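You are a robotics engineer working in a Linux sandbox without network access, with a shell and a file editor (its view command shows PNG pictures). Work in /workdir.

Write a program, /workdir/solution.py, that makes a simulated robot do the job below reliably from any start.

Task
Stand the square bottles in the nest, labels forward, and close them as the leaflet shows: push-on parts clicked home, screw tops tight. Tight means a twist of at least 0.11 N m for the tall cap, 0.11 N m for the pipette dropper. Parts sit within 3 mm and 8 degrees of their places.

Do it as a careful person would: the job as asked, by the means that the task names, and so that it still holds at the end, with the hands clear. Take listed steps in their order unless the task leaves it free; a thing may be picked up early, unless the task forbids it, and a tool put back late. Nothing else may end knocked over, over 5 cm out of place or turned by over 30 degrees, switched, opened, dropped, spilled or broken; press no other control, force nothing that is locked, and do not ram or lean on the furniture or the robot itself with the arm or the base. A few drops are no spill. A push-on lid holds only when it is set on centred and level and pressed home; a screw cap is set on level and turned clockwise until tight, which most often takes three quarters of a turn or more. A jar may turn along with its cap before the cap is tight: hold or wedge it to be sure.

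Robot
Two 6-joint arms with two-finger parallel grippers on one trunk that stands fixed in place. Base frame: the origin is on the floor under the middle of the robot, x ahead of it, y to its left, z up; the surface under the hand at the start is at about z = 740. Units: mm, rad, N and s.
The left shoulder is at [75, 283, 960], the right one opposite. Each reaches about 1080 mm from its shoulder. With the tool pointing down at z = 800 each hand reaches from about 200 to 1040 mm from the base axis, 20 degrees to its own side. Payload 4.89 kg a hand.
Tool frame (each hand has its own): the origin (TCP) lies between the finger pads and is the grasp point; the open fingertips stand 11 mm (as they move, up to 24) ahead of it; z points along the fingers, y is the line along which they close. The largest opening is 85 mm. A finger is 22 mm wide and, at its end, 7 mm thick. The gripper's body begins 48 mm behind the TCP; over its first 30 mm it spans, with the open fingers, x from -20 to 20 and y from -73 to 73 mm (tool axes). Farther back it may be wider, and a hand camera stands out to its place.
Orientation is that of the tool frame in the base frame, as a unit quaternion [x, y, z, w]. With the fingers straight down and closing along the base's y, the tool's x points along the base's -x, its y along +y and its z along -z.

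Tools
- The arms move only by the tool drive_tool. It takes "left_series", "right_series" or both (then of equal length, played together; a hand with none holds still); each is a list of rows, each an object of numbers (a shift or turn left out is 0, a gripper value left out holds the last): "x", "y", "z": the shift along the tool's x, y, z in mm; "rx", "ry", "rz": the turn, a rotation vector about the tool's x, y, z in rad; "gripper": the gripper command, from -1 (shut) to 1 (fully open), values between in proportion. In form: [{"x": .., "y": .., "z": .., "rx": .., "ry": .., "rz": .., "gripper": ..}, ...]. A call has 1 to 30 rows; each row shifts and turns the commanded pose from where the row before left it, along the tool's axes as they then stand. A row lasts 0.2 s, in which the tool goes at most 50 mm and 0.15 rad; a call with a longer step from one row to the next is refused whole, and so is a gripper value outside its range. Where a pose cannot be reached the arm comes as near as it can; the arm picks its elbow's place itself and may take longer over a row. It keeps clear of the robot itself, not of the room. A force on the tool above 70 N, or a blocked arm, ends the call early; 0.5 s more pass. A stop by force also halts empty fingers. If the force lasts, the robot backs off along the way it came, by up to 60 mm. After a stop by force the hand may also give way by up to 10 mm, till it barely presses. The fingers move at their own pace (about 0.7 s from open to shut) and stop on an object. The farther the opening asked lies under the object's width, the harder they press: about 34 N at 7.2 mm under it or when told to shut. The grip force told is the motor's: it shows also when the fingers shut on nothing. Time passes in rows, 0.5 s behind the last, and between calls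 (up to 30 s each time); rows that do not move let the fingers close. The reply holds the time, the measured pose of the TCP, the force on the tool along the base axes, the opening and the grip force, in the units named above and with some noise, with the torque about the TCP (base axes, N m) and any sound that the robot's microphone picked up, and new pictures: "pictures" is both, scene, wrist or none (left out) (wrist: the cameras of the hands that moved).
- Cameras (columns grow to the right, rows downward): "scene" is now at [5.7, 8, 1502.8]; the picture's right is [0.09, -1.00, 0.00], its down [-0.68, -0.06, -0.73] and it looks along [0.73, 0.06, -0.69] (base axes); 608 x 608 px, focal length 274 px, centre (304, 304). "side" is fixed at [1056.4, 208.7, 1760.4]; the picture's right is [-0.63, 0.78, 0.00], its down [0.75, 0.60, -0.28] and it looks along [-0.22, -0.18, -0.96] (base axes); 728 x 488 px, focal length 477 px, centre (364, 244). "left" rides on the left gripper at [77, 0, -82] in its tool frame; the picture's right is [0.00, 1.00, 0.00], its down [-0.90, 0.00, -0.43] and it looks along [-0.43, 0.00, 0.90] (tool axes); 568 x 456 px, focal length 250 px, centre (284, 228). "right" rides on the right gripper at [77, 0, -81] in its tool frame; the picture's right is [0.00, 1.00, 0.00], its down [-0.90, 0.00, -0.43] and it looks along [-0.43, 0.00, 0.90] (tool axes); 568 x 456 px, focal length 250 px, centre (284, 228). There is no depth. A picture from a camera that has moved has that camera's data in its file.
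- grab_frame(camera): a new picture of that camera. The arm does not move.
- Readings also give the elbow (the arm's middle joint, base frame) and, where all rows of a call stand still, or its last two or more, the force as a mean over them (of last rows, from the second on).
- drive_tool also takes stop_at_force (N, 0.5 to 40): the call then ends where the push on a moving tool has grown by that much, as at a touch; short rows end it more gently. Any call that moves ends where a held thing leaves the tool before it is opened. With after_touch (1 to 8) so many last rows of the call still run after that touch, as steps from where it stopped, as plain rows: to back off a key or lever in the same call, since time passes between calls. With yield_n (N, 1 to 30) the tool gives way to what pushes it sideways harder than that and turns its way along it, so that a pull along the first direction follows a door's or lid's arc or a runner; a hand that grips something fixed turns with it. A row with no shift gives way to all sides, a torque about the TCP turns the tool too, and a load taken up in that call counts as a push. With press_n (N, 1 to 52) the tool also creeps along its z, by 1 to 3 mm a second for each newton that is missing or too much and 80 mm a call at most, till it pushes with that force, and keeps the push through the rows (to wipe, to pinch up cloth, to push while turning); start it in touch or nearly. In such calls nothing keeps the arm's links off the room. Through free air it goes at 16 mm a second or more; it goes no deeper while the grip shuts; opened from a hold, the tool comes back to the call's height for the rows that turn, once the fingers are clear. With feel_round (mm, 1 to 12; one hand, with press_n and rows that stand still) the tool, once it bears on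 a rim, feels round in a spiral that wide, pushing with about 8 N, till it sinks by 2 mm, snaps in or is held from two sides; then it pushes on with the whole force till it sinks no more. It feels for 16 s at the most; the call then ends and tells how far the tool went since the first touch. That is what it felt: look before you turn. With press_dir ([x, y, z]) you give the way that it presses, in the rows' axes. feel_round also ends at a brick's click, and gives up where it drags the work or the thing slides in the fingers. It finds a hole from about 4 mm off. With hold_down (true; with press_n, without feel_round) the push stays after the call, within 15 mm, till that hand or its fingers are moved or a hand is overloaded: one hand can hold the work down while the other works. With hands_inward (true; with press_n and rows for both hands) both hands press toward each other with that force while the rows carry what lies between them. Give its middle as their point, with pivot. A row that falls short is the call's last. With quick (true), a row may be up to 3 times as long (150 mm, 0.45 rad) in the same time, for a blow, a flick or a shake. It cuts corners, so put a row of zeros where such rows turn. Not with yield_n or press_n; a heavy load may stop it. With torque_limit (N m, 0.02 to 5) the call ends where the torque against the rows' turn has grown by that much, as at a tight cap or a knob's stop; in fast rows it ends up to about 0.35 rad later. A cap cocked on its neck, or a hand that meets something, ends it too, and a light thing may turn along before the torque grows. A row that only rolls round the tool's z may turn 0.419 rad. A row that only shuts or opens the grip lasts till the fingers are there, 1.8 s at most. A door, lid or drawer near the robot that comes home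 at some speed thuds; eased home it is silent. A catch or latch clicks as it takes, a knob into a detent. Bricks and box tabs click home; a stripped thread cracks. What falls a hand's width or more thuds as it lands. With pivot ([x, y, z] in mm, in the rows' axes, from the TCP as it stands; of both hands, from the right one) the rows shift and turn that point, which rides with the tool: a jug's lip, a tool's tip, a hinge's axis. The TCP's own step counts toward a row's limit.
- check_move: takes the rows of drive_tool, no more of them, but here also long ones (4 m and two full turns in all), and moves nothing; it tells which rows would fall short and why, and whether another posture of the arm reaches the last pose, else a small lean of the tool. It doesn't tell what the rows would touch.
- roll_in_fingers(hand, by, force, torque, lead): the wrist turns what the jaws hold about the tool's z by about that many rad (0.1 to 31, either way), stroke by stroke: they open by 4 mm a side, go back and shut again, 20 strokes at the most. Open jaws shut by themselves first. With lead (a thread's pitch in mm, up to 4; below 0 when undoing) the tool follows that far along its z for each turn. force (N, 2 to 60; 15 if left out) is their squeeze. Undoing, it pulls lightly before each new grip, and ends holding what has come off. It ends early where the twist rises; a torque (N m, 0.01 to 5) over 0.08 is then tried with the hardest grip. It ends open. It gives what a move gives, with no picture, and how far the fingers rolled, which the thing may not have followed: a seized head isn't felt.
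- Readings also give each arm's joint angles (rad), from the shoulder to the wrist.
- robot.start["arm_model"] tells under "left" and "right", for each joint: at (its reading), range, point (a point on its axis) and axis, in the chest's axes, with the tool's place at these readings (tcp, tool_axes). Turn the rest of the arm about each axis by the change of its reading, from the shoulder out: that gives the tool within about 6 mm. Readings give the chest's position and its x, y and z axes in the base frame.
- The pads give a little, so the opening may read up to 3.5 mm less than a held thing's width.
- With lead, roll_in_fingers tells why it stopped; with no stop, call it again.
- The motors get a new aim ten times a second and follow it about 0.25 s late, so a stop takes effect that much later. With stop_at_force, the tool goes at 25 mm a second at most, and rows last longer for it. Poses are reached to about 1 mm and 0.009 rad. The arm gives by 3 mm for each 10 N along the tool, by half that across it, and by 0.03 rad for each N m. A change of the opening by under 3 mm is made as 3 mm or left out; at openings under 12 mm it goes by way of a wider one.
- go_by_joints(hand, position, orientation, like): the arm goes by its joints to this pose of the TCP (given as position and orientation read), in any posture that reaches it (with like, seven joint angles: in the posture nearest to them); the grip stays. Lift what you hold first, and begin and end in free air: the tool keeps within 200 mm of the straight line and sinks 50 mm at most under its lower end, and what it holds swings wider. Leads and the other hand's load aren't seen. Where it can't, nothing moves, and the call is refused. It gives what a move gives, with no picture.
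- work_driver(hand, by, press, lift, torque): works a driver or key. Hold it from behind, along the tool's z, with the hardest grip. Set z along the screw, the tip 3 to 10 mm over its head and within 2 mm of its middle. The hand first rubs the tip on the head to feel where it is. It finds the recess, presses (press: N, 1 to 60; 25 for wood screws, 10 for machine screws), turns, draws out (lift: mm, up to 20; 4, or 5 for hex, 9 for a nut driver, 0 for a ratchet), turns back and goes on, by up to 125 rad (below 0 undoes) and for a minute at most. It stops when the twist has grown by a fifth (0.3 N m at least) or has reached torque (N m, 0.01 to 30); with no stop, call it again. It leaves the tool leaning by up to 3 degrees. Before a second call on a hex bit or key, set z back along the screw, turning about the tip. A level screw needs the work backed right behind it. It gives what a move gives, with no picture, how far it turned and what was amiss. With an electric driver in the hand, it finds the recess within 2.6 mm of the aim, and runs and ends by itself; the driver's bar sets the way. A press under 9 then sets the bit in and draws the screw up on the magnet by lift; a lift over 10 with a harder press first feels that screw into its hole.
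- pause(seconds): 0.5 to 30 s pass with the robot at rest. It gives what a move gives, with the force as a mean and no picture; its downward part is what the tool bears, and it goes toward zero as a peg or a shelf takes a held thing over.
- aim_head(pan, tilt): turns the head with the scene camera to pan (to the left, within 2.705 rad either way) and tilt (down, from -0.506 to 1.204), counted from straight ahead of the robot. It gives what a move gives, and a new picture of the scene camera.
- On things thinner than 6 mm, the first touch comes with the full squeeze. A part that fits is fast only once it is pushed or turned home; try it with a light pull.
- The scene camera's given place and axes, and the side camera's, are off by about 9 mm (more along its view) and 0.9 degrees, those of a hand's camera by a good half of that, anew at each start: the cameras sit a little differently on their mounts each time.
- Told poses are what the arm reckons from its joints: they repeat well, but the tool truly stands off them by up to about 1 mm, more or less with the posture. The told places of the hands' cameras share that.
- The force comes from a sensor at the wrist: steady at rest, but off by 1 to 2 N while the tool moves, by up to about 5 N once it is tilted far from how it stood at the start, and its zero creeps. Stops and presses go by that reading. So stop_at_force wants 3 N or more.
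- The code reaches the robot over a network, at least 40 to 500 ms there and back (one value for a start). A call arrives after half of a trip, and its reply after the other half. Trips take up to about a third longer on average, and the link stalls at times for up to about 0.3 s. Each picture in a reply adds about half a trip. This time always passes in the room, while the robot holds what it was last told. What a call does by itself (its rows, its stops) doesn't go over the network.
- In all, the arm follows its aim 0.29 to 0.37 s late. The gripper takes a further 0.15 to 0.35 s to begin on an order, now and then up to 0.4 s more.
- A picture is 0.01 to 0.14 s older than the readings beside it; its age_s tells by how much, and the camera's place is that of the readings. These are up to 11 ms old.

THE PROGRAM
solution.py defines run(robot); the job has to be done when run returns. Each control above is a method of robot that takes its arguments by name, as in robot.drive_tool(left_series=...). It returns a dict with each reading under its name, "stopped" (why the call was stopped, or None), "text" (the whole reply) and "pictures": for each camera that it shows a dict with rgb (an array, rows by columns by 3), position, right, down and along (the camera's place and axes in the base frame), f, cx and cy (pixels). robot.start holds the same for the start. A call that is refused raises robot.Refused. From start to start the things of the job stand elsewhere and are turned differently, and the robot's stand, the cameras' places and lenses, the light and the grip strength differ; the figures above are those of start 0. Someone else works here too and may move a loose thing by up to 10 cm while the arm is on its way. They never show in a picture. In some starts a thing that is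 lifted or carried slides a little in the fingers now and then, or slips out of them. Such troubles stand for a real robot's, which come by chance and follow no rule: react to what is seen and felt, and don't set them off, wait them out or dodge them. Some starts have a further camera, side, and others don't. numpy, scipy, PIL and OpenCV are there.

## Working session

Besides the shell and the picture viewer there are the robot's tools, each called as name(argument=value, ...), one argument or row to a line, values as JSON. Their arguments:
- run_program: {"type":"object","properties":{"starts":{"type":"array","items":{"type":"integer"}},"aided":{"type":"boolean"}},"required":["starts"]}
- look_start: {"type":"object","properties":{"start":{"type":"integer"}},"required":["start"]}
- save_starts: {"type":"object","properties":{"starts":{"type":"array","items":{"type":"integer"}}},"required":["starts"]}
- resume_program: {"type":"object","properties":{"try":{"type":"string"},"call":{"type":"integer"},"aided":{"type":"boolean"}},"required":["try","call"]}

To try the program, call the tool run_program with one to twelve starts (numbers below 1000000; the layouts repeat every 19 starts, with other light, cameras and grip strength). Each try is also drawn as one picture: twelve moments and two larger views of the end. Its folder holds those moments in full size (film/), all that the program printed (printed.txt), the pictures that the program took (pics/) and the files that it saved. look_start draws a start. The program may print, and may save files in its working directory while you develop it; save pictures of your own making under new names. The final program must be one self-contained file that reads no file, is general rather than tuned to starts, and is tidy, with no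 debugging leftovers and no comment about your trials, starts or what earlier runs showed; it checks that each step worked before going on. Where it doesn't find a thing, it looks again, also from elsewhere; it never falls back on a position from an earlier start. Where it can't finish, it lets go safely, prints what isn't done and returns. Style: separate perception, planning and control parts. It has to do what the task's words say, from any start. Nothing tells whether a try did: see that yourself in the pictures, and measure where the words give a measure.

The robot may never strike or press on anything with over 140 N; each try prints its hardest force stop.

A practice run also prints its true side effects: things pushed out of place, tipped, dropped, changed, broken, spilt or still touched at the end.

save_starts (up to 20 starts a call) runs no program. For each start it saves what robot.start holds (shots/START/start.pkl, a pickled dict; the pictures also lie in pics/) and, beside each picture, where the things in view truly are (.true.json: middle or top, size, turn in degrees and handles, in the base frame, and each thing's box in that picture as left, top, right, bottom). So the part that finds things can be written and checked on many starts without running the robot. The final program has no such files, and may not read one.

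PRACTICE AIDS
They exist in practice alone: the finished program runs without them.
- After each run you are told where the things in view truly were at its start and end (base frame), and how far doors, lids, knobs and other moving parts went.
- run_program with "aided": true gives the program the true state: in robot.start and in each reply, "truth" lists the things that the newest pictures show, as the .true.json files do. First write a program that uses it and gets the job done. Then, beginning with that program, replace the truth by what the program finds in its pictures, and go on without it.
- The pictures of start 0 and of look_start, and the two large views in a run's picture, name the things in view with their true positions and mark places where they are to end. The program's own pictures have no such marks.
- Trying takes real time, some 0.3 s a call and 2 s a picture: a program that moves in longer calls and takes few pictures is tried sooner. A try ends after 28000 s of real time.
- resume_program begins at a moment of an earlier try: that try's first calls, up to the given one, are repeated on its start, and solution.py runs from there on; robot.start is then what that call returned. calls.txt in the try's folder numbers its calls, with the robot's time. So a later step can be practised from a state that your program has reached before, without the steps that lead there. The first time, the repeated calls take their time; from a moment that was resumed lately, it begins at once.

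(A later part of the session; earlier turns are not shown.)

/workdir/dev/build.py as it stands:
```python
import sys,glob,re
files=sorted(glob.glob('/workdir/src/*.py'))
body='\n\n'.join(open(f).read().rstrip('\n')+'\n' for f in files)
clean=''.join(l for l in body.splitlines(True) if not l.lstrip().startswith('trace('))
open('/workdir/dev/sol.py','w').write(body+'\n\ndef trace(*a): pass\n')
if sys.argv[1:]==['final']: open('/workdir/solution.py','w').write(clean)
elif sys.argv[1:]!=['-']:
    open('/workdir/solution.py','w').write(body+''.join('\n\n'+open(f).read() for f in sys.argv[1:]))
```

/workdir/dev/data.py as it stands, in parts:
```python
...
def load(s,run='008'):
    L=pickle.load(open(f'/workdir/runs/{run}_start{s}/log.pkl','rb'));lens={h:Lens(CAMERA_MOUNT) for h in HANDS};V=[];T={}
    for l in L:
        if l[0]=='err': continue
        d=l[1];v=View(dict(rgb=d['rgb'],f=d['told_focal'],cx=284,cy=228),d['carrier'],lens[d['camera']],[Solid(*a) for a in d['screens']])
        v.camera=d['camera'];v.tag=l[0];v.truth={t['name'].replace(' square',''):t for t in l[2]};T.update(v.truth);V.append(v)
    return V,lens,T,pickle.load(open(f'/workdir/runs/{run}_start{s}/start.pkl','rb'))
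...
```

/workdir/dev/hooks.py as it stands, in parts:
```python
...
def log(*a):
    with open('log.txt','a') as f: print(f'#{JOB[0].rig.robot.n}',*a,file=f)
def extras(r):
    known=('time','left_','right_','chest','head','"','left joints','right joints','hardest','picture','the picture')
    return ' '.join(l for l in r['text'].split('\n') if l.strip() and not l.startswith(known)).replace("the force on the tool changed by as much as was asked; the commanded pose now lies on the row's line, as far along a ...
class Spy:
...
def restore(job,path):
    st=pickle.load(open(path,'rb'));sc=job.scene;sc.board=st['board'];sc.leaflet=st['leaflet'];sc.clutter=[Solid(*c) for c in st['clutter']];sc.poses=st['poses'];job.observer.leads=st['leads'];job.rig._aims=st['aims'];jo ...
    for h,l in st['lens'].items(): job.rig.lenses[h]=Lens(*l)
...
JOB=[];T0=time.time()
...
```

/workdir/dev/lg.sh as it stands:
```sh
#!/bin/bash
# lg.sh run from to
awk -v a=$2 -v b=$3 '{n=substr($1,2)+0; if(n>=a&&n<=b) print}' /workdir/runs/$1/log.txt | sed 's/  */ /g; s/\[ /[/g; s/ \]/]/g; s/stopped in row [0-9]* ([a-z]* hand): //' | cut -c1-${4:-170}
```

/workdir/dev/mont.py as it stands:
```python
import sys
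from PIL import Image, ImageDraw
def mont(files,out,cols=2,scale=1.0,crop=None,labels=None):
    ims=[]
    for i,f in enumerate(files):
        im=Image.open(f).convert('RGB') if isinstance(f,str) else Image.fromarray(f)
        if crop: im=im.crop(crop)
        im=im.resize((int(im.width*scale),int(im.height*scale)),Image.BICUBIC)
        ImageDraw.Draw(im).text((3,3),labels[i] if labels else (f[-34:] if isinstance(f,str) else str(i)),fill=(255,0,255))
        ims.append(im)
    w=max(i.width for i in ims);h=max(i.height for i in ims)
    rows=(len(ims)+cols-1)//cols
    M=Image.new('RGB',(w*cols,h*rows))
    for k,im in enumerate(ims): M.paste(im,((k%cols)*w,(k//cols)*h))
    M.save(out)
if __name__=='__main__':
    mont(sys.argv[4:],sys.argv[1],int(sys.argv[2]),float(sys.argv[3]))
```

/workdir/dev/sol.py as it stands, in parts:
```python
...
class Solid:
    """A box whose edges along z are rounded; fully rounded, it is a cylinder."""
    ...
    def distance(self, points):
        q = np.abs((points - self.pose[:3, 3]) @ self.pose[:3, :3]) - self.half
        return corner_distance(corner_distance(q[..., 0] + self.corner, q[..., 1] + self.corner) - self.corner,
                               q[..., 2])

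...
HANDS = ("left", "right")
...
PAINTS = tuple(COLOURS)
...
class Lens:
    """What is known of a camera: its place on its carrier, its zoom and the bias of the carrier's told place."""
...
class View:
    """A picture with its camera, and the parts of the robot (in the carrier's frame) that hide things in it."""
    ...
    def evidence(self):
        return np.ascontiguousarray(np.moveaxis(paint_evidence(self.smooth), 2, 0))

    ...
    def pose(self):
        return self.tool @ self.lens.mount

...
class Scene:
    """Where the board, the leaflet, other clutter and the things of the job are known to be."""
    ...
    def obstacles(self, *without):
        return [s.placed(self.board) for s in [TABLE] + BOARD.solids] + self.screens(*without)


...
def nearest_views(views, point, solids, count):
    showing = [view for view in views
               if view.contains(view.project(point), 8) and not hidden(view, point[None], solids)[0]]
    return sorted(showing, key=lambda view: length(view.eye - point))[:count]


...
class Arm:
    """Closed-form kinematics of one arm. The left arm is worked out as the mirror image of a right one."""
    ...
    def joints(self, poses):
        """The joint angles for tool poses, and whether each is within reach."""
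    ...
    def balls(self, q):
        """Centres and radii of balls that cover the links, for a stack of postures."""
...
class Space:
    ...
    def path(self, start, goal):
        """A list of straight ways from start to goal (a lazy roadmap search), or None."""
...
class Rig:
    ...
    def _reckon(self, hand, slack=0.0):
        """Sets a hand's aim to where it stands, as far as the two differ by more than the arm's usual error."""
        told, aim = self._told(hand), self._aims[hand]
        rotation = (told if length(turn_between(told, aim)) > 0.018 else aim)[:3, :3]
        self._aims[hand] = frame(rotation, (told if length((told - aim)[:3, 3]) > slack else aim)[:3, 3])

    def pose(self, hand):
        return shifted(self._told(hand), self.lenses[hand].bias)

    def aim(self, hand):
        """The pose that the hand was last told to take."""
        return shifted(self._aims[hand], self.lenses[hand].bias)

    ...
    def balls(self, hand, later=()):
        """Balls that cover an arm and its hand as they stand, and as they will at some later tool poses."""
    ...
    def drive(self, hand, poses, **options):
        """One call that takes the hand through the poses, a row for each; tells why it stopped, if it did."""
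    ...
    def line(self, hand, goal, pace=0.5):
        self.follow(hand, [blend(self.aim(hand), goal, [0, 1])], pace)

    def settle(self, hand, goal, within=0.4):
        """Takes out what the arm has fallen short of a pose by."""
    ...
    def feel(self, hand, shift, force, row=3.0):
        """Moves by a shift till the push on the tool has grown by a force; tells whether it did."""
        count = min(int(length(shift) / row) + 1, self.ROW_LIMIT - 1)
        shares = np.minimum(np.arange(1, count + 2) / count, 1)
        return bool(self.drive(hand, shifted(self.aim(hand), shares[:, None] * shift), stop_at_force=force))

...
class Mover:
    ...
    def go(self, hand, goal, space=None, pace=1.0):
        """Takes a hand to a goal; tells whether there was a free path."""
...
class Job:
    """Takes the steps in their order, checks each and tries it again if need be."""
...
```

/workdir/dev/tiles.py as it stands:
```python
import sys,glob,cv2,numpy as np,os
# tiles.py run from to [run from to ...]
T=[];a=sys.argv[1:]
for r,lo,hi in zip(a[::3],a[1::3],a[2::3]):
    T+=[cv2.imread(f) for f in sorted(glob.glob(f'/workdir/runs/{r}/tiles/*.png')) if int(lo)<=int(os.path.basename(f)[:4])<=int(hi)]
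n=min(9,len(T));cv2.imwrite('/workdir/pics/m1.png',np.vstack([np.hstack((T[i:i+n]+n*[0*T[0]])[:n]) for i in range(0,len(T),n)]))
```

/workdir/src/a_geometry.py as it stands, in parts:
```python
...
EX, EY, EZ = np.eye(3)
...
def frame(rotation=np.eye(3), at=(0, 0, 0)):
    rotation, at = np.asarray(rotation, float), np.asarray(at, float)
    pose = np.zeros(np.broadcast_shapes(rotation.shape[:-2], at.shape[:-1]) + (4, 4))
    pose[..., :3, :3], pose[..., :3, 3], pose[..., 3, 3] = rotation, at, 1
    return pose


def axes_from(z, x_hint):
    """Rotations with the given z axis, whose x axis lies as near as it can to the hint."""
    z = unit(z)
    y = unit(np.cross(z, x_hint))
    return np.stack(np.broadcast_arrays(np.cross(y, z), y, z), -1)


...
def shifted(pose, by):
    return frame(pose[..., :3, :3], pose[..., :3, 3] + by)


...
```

View /workdir/pics/m1.png

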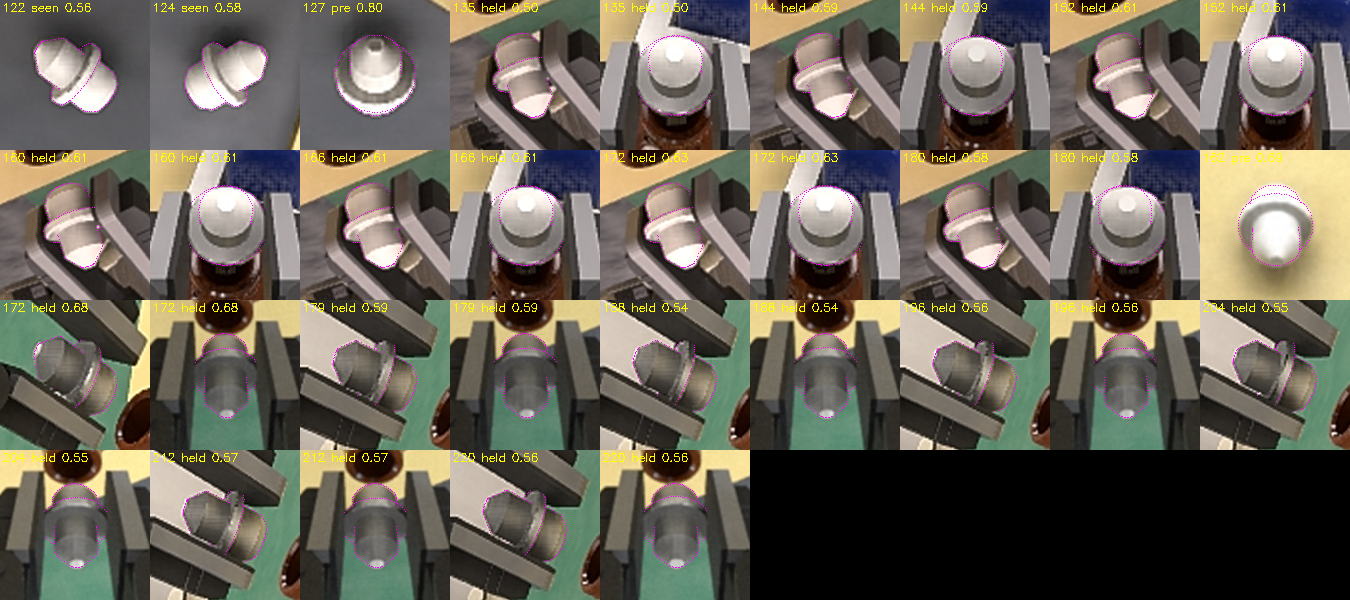

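```bash
cd /workdir && dev/lg.sh 016_start5 205 226; echo; dev/lg.sh 016_start5 675 705 | grep -v seen; echo; dev/lg.sh 016_start0 728 760| grep -v seen;  dev/lg.sh 016_start0 800 831 | grep -E "plan| in |screw"; echo; grep -E "leads tall" runs/016_start5/log.txt | cut -c1-200; dev/lg.sh 016_start5 280 500 | grep -E "tall|plan" | head -20; rm pics/m1.png; python3 dev/tiles.py 016_start5 205 226 016_start5 680 692 016_start0 735 747 016_start5 285 382 016_start1 42 46
```

```text
#205 pre drip n1 s0.80 at [832.9 46. 751.] tilt 90 d [0.1 -0.1 0.1] 0° err [-0.1 0. 1.] 90
#209 shut [-0.8 0. 0.4]: F [0.2 0.3 0.2] w 20.7 | 
#215 held drip n2 s0.57 at [688.8 -33.6 877.9] tilt 5 d [-0.6 1.1 0.2] 5° err [-0.2 0.4 -0.1] 0
#219 in [0. -0.4 13.2]: F [0.6 -0.9 -0.9] w 20.7 | touch
#225 held drip n2 s0.55 at [689.9 -34.4 877.1] tilt 7 d [-0.4 -0.4 -0.1] 8° err [-0.1 0.6 0.1] 5
#225 TROUBLE it sits askew in the fingers @ ['fit', 'set_in', '_replan']

#676 plan left final lean 65 waist [0. 0. 15.5] w 29/44 c20 goal [689. 115. 784.] z [-0.5 -0.8 -0.4]
#679 pre pipet n1 s0.44 at [584.9 326.3 761.8] tilt 88 d [-0.1 -0.1 0.1] 1° err [-1.1 -0.7 -0.2] 90
#682 shut [0.3 0.6 0.2]: F [-0.8 1.3 0.] w 28.3 | 
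#688 held pipet n2 s0.47 at [688.1 114.9 912.8] tilt 4 d [-0.3 -0.5 0.9] 4° err [-0.9 -1.1 -0.2] 2
#691 in [1. 0.7 12.3]: F [0.1 0.5 2.3] w 28.3 | touch
#696 held pipet n2 s0.49 at [689.6 115. 912.1] tilt 1 d [0.1 -0.2 -0.2] 0° err [-1.4 -1. 0.1] 1
#698 in [0.4 0.3 11.9]: F [-0.2 0.4 2.8] w 28.3 | touch
#702 held pipet n2 s0.49 at [689.7 115.3 912.2] tilt 0 d [-0.5 -0.1 0.3] 0° err [-1.3 -0.7 0.2] 2

#730 plan left final lean 55 waist [5.3 0. 19.] w 29/44 c37 goal [790. 64. 785.] z [0.7 -0.4 -0.6]
#734 pre pipet n1 s0.55 at [684.7 173.5 762.] tilt 88 d [0.3 0.3 -0.5] 1° err [-0.3 0.5 -0.] 90
#736 shut [0. 0.2 0.3]: F [1.8 1.1 -2.] w 28.3 | 
#742 held pipet n2 s0.47 at [788. 66.3 912.9] tilt 1 d [-2. 1.9 0.] 1° err [-1. 1.3 -0.1] 4
#746 in [1.2 -0.6 12.3]: F [-3.5 -1.4 -0.2] w 28.3 | touch
#751 held pipet n2 s0.45 at [789.9 63.7 911.9] tilt 0 d [0. -0.2 0.1] 0° err [-1.1 1.7 -0.1] 3
#753 in [1.1 -0.4 7.4]: F [-2.8 -1.3 -0.3] w 28.3 | touch
#757 held pipet n2 s0.48 at [786.7 66.3 908.8] tilt 2 d [-3.2 2.1 -2.8] 3° err [-1.3 1.3 -1.2] 6
#760 in [0.5 -0.6 12.2]: F [-3. -0.8 -0.9] w 28.3 | touch
#804 plan left final lean 65 waist [8. 0. 20.5] w 29/44 c98 goal [790. 64. 785.] z [0.8 -0.5 -0.4]
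#820 in [1.1 -0.4 3.7]: F [-4.3 -2.4 0.2] w 28.3 | touch
#829 screw [-1.2 -1.1 -3.3]: F [-1.3 0. -3.1] w 43.9 | fingers rolled: 8.029 strokes: 5 stopped: the twist at the wrist rose to the torque asked for
#831 END real 2162 cpu 132 {'drip insert': 'it sits askew in the fingers', 'tall cap': 'it was not begun'}

#42 leads tall cap [432. 326. 754.] 0.20 [518. 274. 754.] 0.19 [ 594. -376.  754.] 0.11 [713.0, 359.0, 764.0]
#360 leads tall cap [519. 244. 755.] 0.22 [518. 182. 754.] 0.19 [ 595. -375.  754.] 0.14 [713.0, 359.0, 764.0]
#420 leads tall cap [519. 242. 754.] 0.27 [519. 174. 755.] 0.26 [517. 321. 755.] 0.20 [713.0, 359.0, 764.0]
#473 leads tall cap [516. 267. 752.] 0.20 [738. 484. 754.] 0.03 [433. 485. 754.] 0.02 [713.0, 359.0, 764.0]
#521 leads tall cap [518. 175. 755.] 0.23 [520. 257. 755.] 0.23 [517. 322. 755.] 0.18 [713.0, 359.0, 764.0]
#575 leads tall cap [516. 240. 753.] 0.18 [ 474. -111.  754.] 0.13 [401. 487. 754.] 0.04 [713.0, 359.0, 764.0]
#321 BEGIN tall cap real 888 cpu 66 sim 956
#324 seen tall n1 s0.08 at [514.1 292.3 754.4] tilt 89 d [82. -33.3 0.1] 177° err [-198.9 -66.7 -9.6] 0
#327 seen tall n1 s0.10 at [481. 288.6 754.3] tilt 92 d [49. -37. -0.1] 149° err [-232. -70.4 -9.7] 0
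#329 seen tall n1 s0.10 at [473.3 277.4 756.5] tilt 0 d [-44.9 3.2 2.9] 87° err [-239.7 -81.6 -7.5] 0
#331 seen tall n1 s0.12 at [477. 281.7 756.5] tilt 1 d [-41.3 7.6 2.8] 88° err [-236. -77.3 -7.5] 0
#360 leads tall cap [519. 244. 755.] 0.22 [518. 182. 754.] 0.19 [595. -375. 754.] 0.14 [713.0, 359.0, 764.0]
#362 seen tall n1 s0.12 at [517.3 255.4 754.6] tilt 81 d [-2.1 11.1 -0.8] 14° err [-195.7 -103.6 -9.4] 0
#364 seen tall n1 s0.16 at [513.5 100.2 754.9] tilt 85 d [-5.9 -144.2 -0.5] 9° err [-199.5 -258.8 -9.1] 0
#366 seen tall n1 s0.15 at [512.9 98.3 753.3] tilt 91 d [-0.5 -1.8 -1.6] 176° err [-200.1 -260.7 -10.7] 0
#369 seen tall n1 s0.17 at [514.5 172.6 751.] tilt 90 d [1.6 74.3 -2.3] 2° err [-198.5 -186.4 -13.] 0
#371 seen tall n1 s0.15 at [517.3 191.8 754.6] tilt 93 d [-1. 10.2 0.2] 1° err [-195.7 -167.2 -9.4] 0
#374 seen tall n1 s0.34 at [515.3 246.1 750.7] tilt 91 d [-1.9 54.3 -3.9] 175° err [-197.7 -112.9 -13.3] 0
#374 plan right stage lean 90 waist [0. 0.5 15.1] w 33/37 c89 goal [648. -170. 762.] z [0. 0. -1.]
#379 pre tall n1 s0.32 at [515.4 246.1 750.] tilt 90 d [0.1 0. -0.8] 1° err [-197.6 -112.9 -14.] 0
#382 BEGIN tall cap real 1047 cpu 84 sim 1154
#386 seen tall n1 s0.09 at [517.5 277.7 754.3] tilt 80 d [2.2 31.6 3.6] 11° err [-195.5 -81.3 -9.7] 0
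#389 seen tall n1 s0.22 at [513.7 106. 754.] tilt 102 d [-1.7 -140.1 3.3] 167° err [-199.3 -253. -10.] 0
#391 seen tall n1 s0.07 at [513.3 114.7 754.7] tilt 85 d [-0.4 8.7 0.7] 17° err [-199.7 -244.3 -9.3] 0
#420 leads tall cap [519. 242. 754.] 0.27 [519. 174. 755.] 0.26 [517. 321. 755.] 0.20 [713.0, 359.0, 764.0]
#422 seen tall n1 s0.09 at [517.9 256.7 756.5] tilt 17 d [-1.2 14.3 2.] 82° err [-195.1 -102.3 -7.5] 0
```

View /workdir/pics/m1.png

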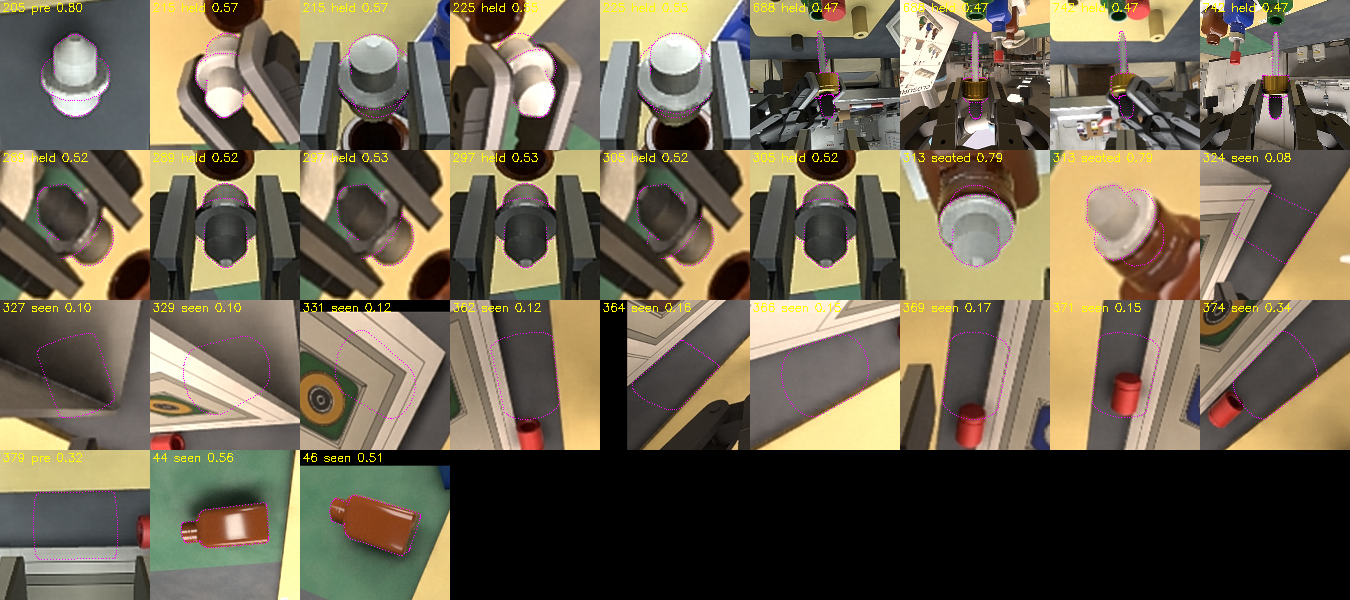

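```bash
cd /workdir
ls runs/016_start5/pics | head -5; ls runs/016_start5/pics/*.png | wc -l; cat > dev/rv.py <<'E'
import pickle,glob,time,sys,os
from sol import *
import sol
from data import overlay
np.set_printoptions(suppress=True,precision=2,linewidth=220)
def stream(p):
    out=[]
    with open(p,'rb') as f:
        while True:
            try: out.append(pickle.load(f))
            except EOFError: return out
class Run:
    def __init__(s,name):
        s.name=name;s.dir=f'/workdir/runs/{name}';s.rec=stream(s.dir+'/views.pkl');s.start=int(name.split('start')[1])
        F=sorted([f for f in glob.glob(s.dir+'/pics/*.png') if not os.path.basename(f).startswith('000') and 'scene' not in f],key=lambda f:int(os.path.basename(f).split('_')[0]))
        for r,f in zip(s.rec,F): r['file']=f;assert r['hand'] in f,(r['n'],f)
        s.S=pickle.load(open(f'/workdir/shots/{s.start%19}/start.pkl','rb'));s.arms={h:Arm(h,s.S) for h in HANDS}
        s.lens={h:Lens(*l) for h,l in s.rec[-1]['state']['lens'].items()}
    def at(s,n): return [r for r in s.rec if r['n']<=n][-1]
    def view(s,r):
        v=View(dict(rgb=cv2.imread(r['file'])[...,::-1].copy(),f=r['f'],cx=284,cy=228),r['carrier'],s.lens[r['hand']],[Solid(*a) for a in r['screens']]);v.n=r['n'];v.rec=r;return v
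    def views(s,a,b): return [s.view(r) for r in s.rec if a<=r['n']<=b]
    def scene(s,n):
        p=f'{s.dir}/state_{n}.pkl';st=pickle.load(open(p,'rb')) if os.path.exists(p) else s.at(n)['state'];sc=Scene();sc.board=st['board'];sc.leaflet=st['leaflet'];sc.clutter=[Solid(*c) for c in st['clutter']];sc.poses=dict(st['poses']);return sc
    def fits(s): return stream(s.dir+'/fits.pkl')
    def first(s): return min(int(f.split('_')[-1][:-4]) for f in glob.glob(s.dir+'/state_*.pkl'))
def sheet(T,n,out='/workdir/pics/m1.png'):
    cv2.imwrite(out,np.vstack([np.hstack((T[i:i+n]+n*[0*T[0]])[:n]) for i in range(0,len(T),n)])[...,::-1])
E
cat > /tmp/a.py <<'E'
import sys;sys.path.insert(0,'/workdir/dev')
from rv import *
R=Run('016_start5');print(len(R.rec),R.first());V=R.views(5,42);sc=R.scene(42)
c=np.array([713,359,764.]);T=[]
for v in nearest_views(V,c,[],3):
    T+=[v.rgb]
for v in nearest_views(V,c,[],3):
    T+=[np.dstack(3*[v.evidence[PAINTS.index('black')]])]
sheet([cv2.resize(t,None,fx=.8,fy=.8) for t in T],3)
R=Run('016_start6')
for r in R.rec:
    if 195<r['n']<210:
        sc=R.scene(r['n']);a=R.arms['right'];q=a.joints(r['tools']['right'])[0];c,rad=a.balls(q[None]);d=np.array([s.distance(c[0])-rad for s in sc.obstacles()]);i,j=np.unravel_index(d.argmin(),d.shape)
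        print(r['n'],r['hand'],q,d.min(),i,j,c[0][j],sc.obstacles()[i].pose[:3,3],sc.obstacles()[i].half)
E
rm pics/m1.png; python3 /tmp/a.py; dev/lg.sh 016_start6 195 210
```

```text
000_left.json
000_left.png
000_right.json
000_right.png
000_scene.json
237
233 42
196 right [ 0.38  0.7   1.65  2.13  2.21 -2.25] 58.783784999324396 9 0 [ 504.88  -96.01 1012.61] [464.88 -25.03 870.42] (np.float64(152.0), np.float64(210.5), np.float64(2.0))
201 right [-0.38  0.89  2.2   3.83  0.67  2.42] 41.03391017538911 0 0 [ 423.37 -421.75  823.6 ] [ 729.93 -130.59  639.56] (np.float64(410.0), np.float64(570.0), np.float64(100.0))
#196 seen drip n1 s0.60 at [708.4 -280.8 758.7] tilt 90 d [-0.5 -0.3 0.6] 1° err [0.4 0.2 -0.3] 90
#196 plan right final lean 27 waist [-5.3 0. 18.] w 21/36 c9 goal [739. -136. 837.] z [-0.2 -0.4 -0.9]
#201 pre drip n1 s0.72 at [708.4 -280.8 758.6] tilt 90 d [0.1 -0.1 -0.1] 0° err [0.4 0.2 -0.4] 90
#203 !! the right forearm leant on something, up to 16 N
#204 !! the right forearm leant on something, up to 17 N
#204 shut [0.3 -0.1 -0.3]: F [-0.1 -2.2 0.9] w 20.3 | the right forearm leant on something, up to 17 N
```

View /workdir/pics/m1.png

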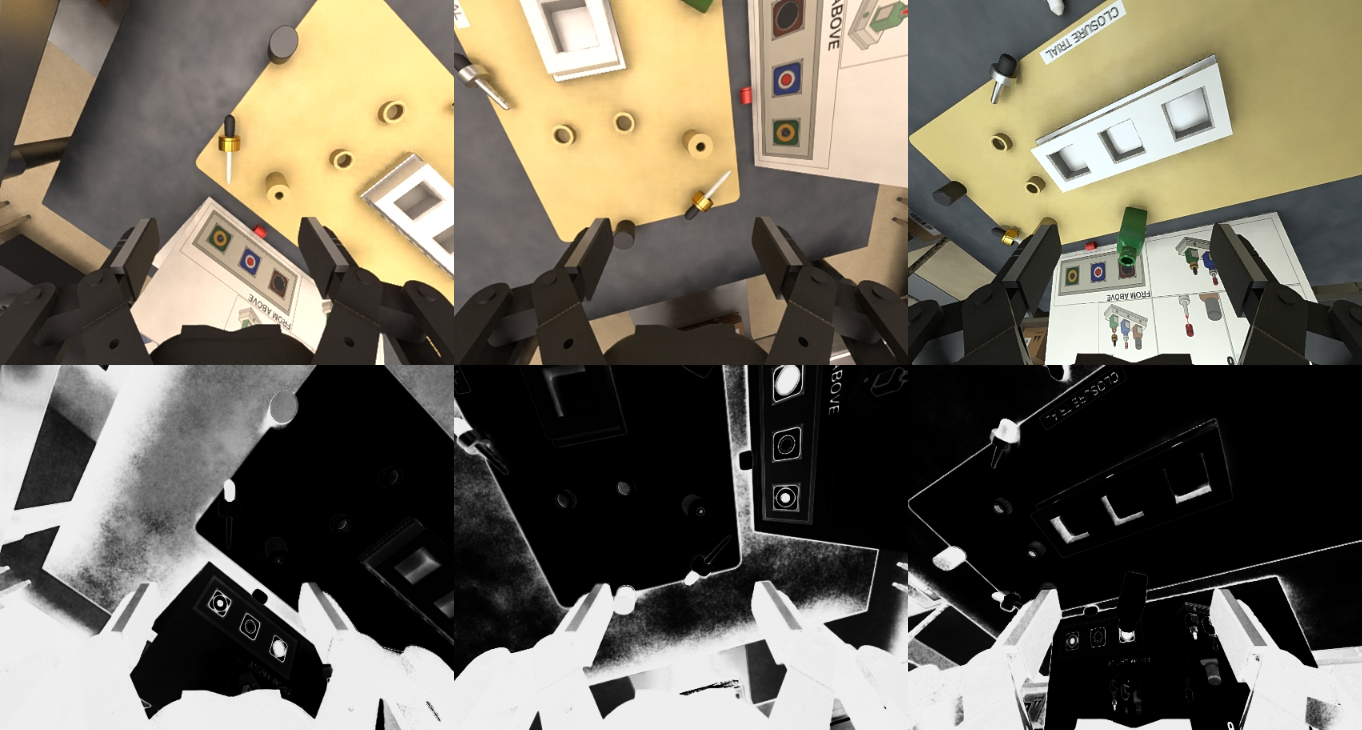

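```bash
cd /workdir && sed -n 200,206p runs/016_start6/calls.txt; ls runs/016_start6/film | tr '\n' ' '; cat > dev/x6.py <<'E'
def resumed(robot,run,n):
    job=Job(Spy(robot));JOB.append(job);rec=[]
    with open(f'/workdir/runs/{run}/views.pkl','rb') as f:
        while not rec or rec[-1]['n']<=n: rec.append(pickle.load(f))
    pickle.dump(rec[-2]['state'],open('tmp.pkl','wb'));restore(job,'tmp.pkl');job.rig.robot.n=n
    for h in HANDS: job.rig._reckon(h,2)
    return job
def run(robot):
    job=resumed(robot,'016_start6',204);rig=job.rig;print(rig.reply['right_joint angles'],rig.reply['right_position'],extras(rig.reply))
    robot.aim_head(pan=-0.8,tilt=1.0)
    job.mover.go('left',frame(axes_from([-.3,-1,-.3],EZ),(800,-150,1000)));rig.view('left')
E
python3 dev/build.py dev/hooks.py dev/x6.py
```

```text
200 506.4 s drive_tool
201 506.4 s grab_frame
202 507.9 s drive_tool
203 511.8 s drive_tool
204 513.5 s drive_tool
205 515.1 s drive_tool
206 521.9 s drive_tool
00_0s.png 01_70s.png 02_132s.png 03_227s.png 04_319s.png 05_496s.png 06_688s.png 07_996s.png 08_1168s.png 09_1444s.png 10_1729s.png 11_2122s.png 
```

resume_program(
  try="016_start6",
  call=204,
)

```text
start 6: the program ran to its end; ended at 525 s after 4 calls; force stops 0; side effects: closure drip is still touched; picture: runs/017_start6/film.png
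truly, at the start (base frame, mm): amber square bottle middle [844.0, -358.0, 791.0], turned -61.0 degrees; blue square bottle middle [838.0, -271.0, 791.0], turned 28.0 degrees; green square bottle middle [618.0, -117.0, 791.0], turned 26.0 degrees; drip insert middle [889.0, -102.0, 750.0], turned 43.0 degrees; tall cap middle [833.0, 203.0, 764.0], turned 46.0 degrees; pour spout middle [823.0, -110.0, 760.0], turned 120.0 degrees; dust cap middle [846.0, 247.0, 755.0], turned 79.0 degrees; pipette dropper middle [658.0, 246.0, 763.0], turned -109.0 degrees; closure trial leaflet middle [446.0, -25.0, 873.0], turned 91.0 degrees; bottle nest middle [740.0, -60.0, 766.0], turned 90.0 degrees; closure trial board middle [720.0, -60.0, 770.0], turned 90.0 degrees; marker pen middle [500.0, 510.0, 909.0], turned -170.0 degrees; stapler middle [740.0, 510.0, 916.0], turned -100.0 degrees; stapler arm middle [740.0, 508.0, 941.0], turned to -0.0 degrees (shut 0.0, open 9.0)
truly, at the end (base frame, mm): amber square bottle middle [739.0, -135.0, 805.0], turned 90.0 degrees; blue square bottle middle [741.0, -60.0, 805.0], turned 90.0 degrees; green square bottle middle [740.0, 15.0, 805.0], turned 90.0 degrees; drip insert middle [708.0, -281.0, 758.0], turned 130.0 degrees; tall cap middle [833.0, 203.0, 764.0], turned 46.0 degrees; pour spout middle [821.0, -112.0, 761.0], turned -149.0 degrees; dust cap middle [849.0, 246.0, 755.0], turned -11.0 degrees; pipette dropper middle [661.0, 245.0, 762.0], turned -20.0 degrees; bottle nest middle [740.0, -60.0, 766.0], turned 90.0 degrees; closure trial board middle [720.0, -60.0, 770.0], turned 90.0 degrees; cheesecloth middle [670.0, -559.0, 768.0], its own corners [[686.0, -541.0, 749.0], [727.0, -451.0, 744.0], [694.0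, -624.0, 770.0], [630.0, -708.0, 741.0]], 21% lying open; closure trial leaflet middle [446.0, -25.0, 873.0], turned 91.0 degrees
truly, parts that move: stapler arm turns from 0 (shut) to 9 (open) degrees: -0 at the start, -0 to -0 on the way, -0 at the end
[-0.305, 0.97, 0.0, 2.08, 3.852, 0.716, 2.52] [699.0, -289.0, 771.5] the right forearm leant on something, up to 17 N
```

```bash
cd /workdir && rm pics/m1.png; python3 dev/mont.py pics/m1.png 2 1.0 $(ls runs/017_start6/pics/*.png | tail -2)
```

```text
(no output)
```

View /workdir/pics/m1.png

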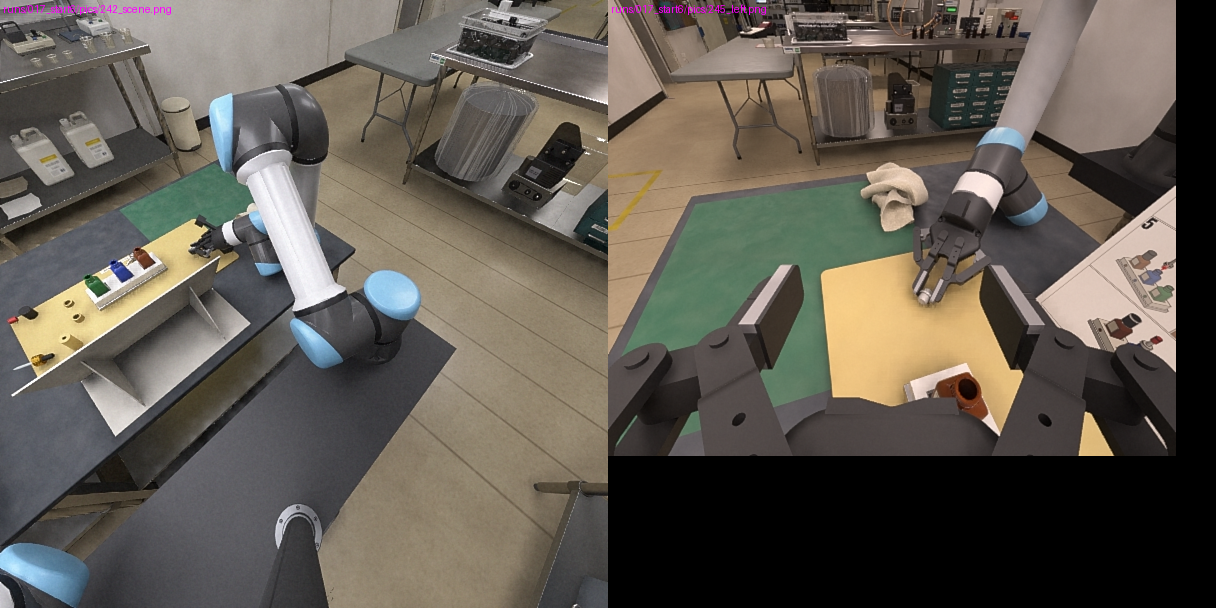

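```bash
cd /workdir && python3 - <<'E'
s=open('dev/x6.py').read();a=s.index('def run(')
open('dev/x6.py','w').write(s[:a])
E
cat > dev/x7.py <<'E'
def run(robot):
    job=resumed(robot,'016_start5',691);rig=job.rig;h='left';rig._reckon(h);T=rig.pose(h)
    for off in ((0,0),(1.5,0),(-3,0),(0,-3.5),(-1,2),(-1,-1)):
        if any(off):
            A=shifted(T,[*off,6]);rig.line(h,A);rig.settle(h,A);rig.feel(h,-20*EZ,3.5,1.0);print('touch',(rig.pose(h)-T)[:3,3])
        t=rig.reply['time'];rig.drive(h,5*[rig.aim(h)],press_n=5,feel_round=4,press_dir=[float(x) for x in -rig.aim(h)[2,:3]])
        print(off,(rig.pose(h)-T)[:3,3],rig.reply['left_ft_force'],'%.0fs'%(rig.reply['time']-t),rig.reply['stopped'],'|',extras(rig.reply)[:200])
        rig._reckon(h);rig.view('right');rig.line(h,shifted(rig.aim(h),20*EZ));rig._reckon(h)
    print(list(rig.reply)[20:])
E
python3 dev/build.py dev/hooks.py dev/x6.py dev/x7.py
```

```text
(no output)
```

resume_program(
  try="016_start5",
  call=691,
)

```text
start 5: the program ran to its end; ended at 2290 s after 38 calls; force stops 0; side effects: closure dropper is still touched; picture: runs/018_start5/film.png
truly, at the start (base frame, mm): amber square bottle middle [803.0, -333.0, 758.0], turned -75.0 degrees; blue square bottle middle [660.0, -349.0, 760.0], turned 111.0 degrees; green square bottle middle [556.0, 91.0, 791.0], turned -34.0 degrees; drip insert middle [833.0, 46.0, 750.0], turned -9.0 degrees; tall cap middle [713.0, 359.0, 764.0], turned 44.0 degrees; pour spout middle [800.0, 144.0, 760.0], turned 154.0 degrees; dust cap middle [510.0, 208.0, 747.0], turned -180.0 degrees; pipette dropper middle [584.0, 330.0, 763.0], turned 33.0 degrees; cheesecloth middle [620.0, -459.0, 767.0], its own corners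 [[636.0, -440.0, 750.0], [681.0, -355.0, 741.0], [644.0, -524.0, 770.0], [580.0, -607.0, 741.0]], 21% lying open; stapler arm middle [690.0, 609.0, 941.0], turned to -0.0 degrees (shut 0.0, open 9.0); stapler middle [690.0, 610.0, 916.0], turned -100.0 degrees; marker pen middle [450.0, 610.0, 909.0], turned -170.0 degrees; bottle nest middle [690.0, 40.0, 766.0], turned 90.0 degrees; closure trial board middle [670.0, 40.0, 770.0], turned 90.0 degrees; closure trial leaflet middle [402.0, 100.0, 873.0], turned 89.0 degrees; tape dispenser middle [900.0, 600.0, 936.0], turned -90.0 degrees
truly, at the end (base frame, mm): amber square bottle middle [691.0, -36.0, 805.0], turned 90.0 degrees; blue square bottle middle [691.0, 39.0, 805.0], turned 90.0 degrees; green square bottle middle [688.0, 114.0, 824.0], turned 90.0 degrees; drip insert middle [691.0, -36.0, 851.0], turned 87.0 degrees; tall cap middle [713.0, 359.0, 764.0], turned 44.0 degrees; pour spout middle [691.0, 39.0, 862.0], turned 48.0 degrees; dust cap middle [691.0, 39.0, 887.0], turned 47.0 degrees; pipette dropper middle [688.0, 114.0, 855.0], turned 75.0 degrees; bottle nest middle [690.0, 40.0, 766.0], turned 90.0 degrees; closure trial board middle [670.0, 40.0, 770.0], turned 90.0 degrees; closure trial leaflet middle [402.0, 100.0, 873.0], turned 89.0 degrees
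truly, parts that move: stapler arm turns from 0 (shut) to 9 (open) degrees: -0 at the start, -0 to -0 on the way, -0 at the end
(0, 0) [-0.1  0.6 -8. ] [-0.1, 0.4, 3.4] 5s stopped in row 5 (left hand): it sank and bears again, or is held from two sides; the commanded pose is now the measured one | the left tool went since the first touch: [-0.3, 0.1, -8.3] stopped in row 5 (left hand): it sank and bears again, or is held from two sides; the commanded pose is now the measured one
touch [ 0.9 -0.5  0. ]
(1.5, 0) [-0.6  0.3 -8.1] [0.4, 0.6, 2.8] 4s stopped in row 5 (left hand): it sank and bears again, or is held from two sides; the commanded pose is now the measured one | the left tool went since the first touch: [-1.5, 0.5, -5.2] stopped in row 5 (left hand): it sank and bears again, or is held from two sides; the commanded pose is now the measured one
touch [-2.   0.3 -8.4]
(-3, 0) [ 0.  -2.  -8.2] [2.2, -0.2, 5.0] 18s None | the left tool went since the first touch: [1.9, -2.1, -0.2]
touch [-0.7 -3.4 -7.9]
(0, -3.5) [-2.6  0.9 -7.8] [-3.5, 0.5, 6.1] 18s None | the left tool went since the first touch: [-2.3, 4.3, 0.1]
touch [-1.   1.3  2.1]
(-1, 2) [-0.3 -0.1 -7.6] [0.2, 0.7, 2.5] 4s stopped in row 5 (left hand): it sank and bears again, or is held from two sides; the commanded pose is now the measured one | the left tool went since the first touch: [0.9, -1.9, -7.0] stopped in row 5 (left hand): it sank and bears again, or is held from two sides; the commanded pose is now the measured one
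touch [ 0.  -0.3 -7.8]
(-1, -1) [-2.7 -1.9 -8.2] [1.9, 2.0, 5.0] 18s None | the left tool went since the first touch: [-2.5, -1.9, -0.4]
['right_elbow', "left joints allow a turn about the tool's z of", 'chest position', 'chest axes', 'head pan, tilt', 'pictures']
```

```bash
cd /workdir; rm pics/m1.png; python3 dev/mont.py pics/m1.png 3 0.8 $(ls runs/018_start5/pics/*.png | tail -6)
```

```text
(no output)
```

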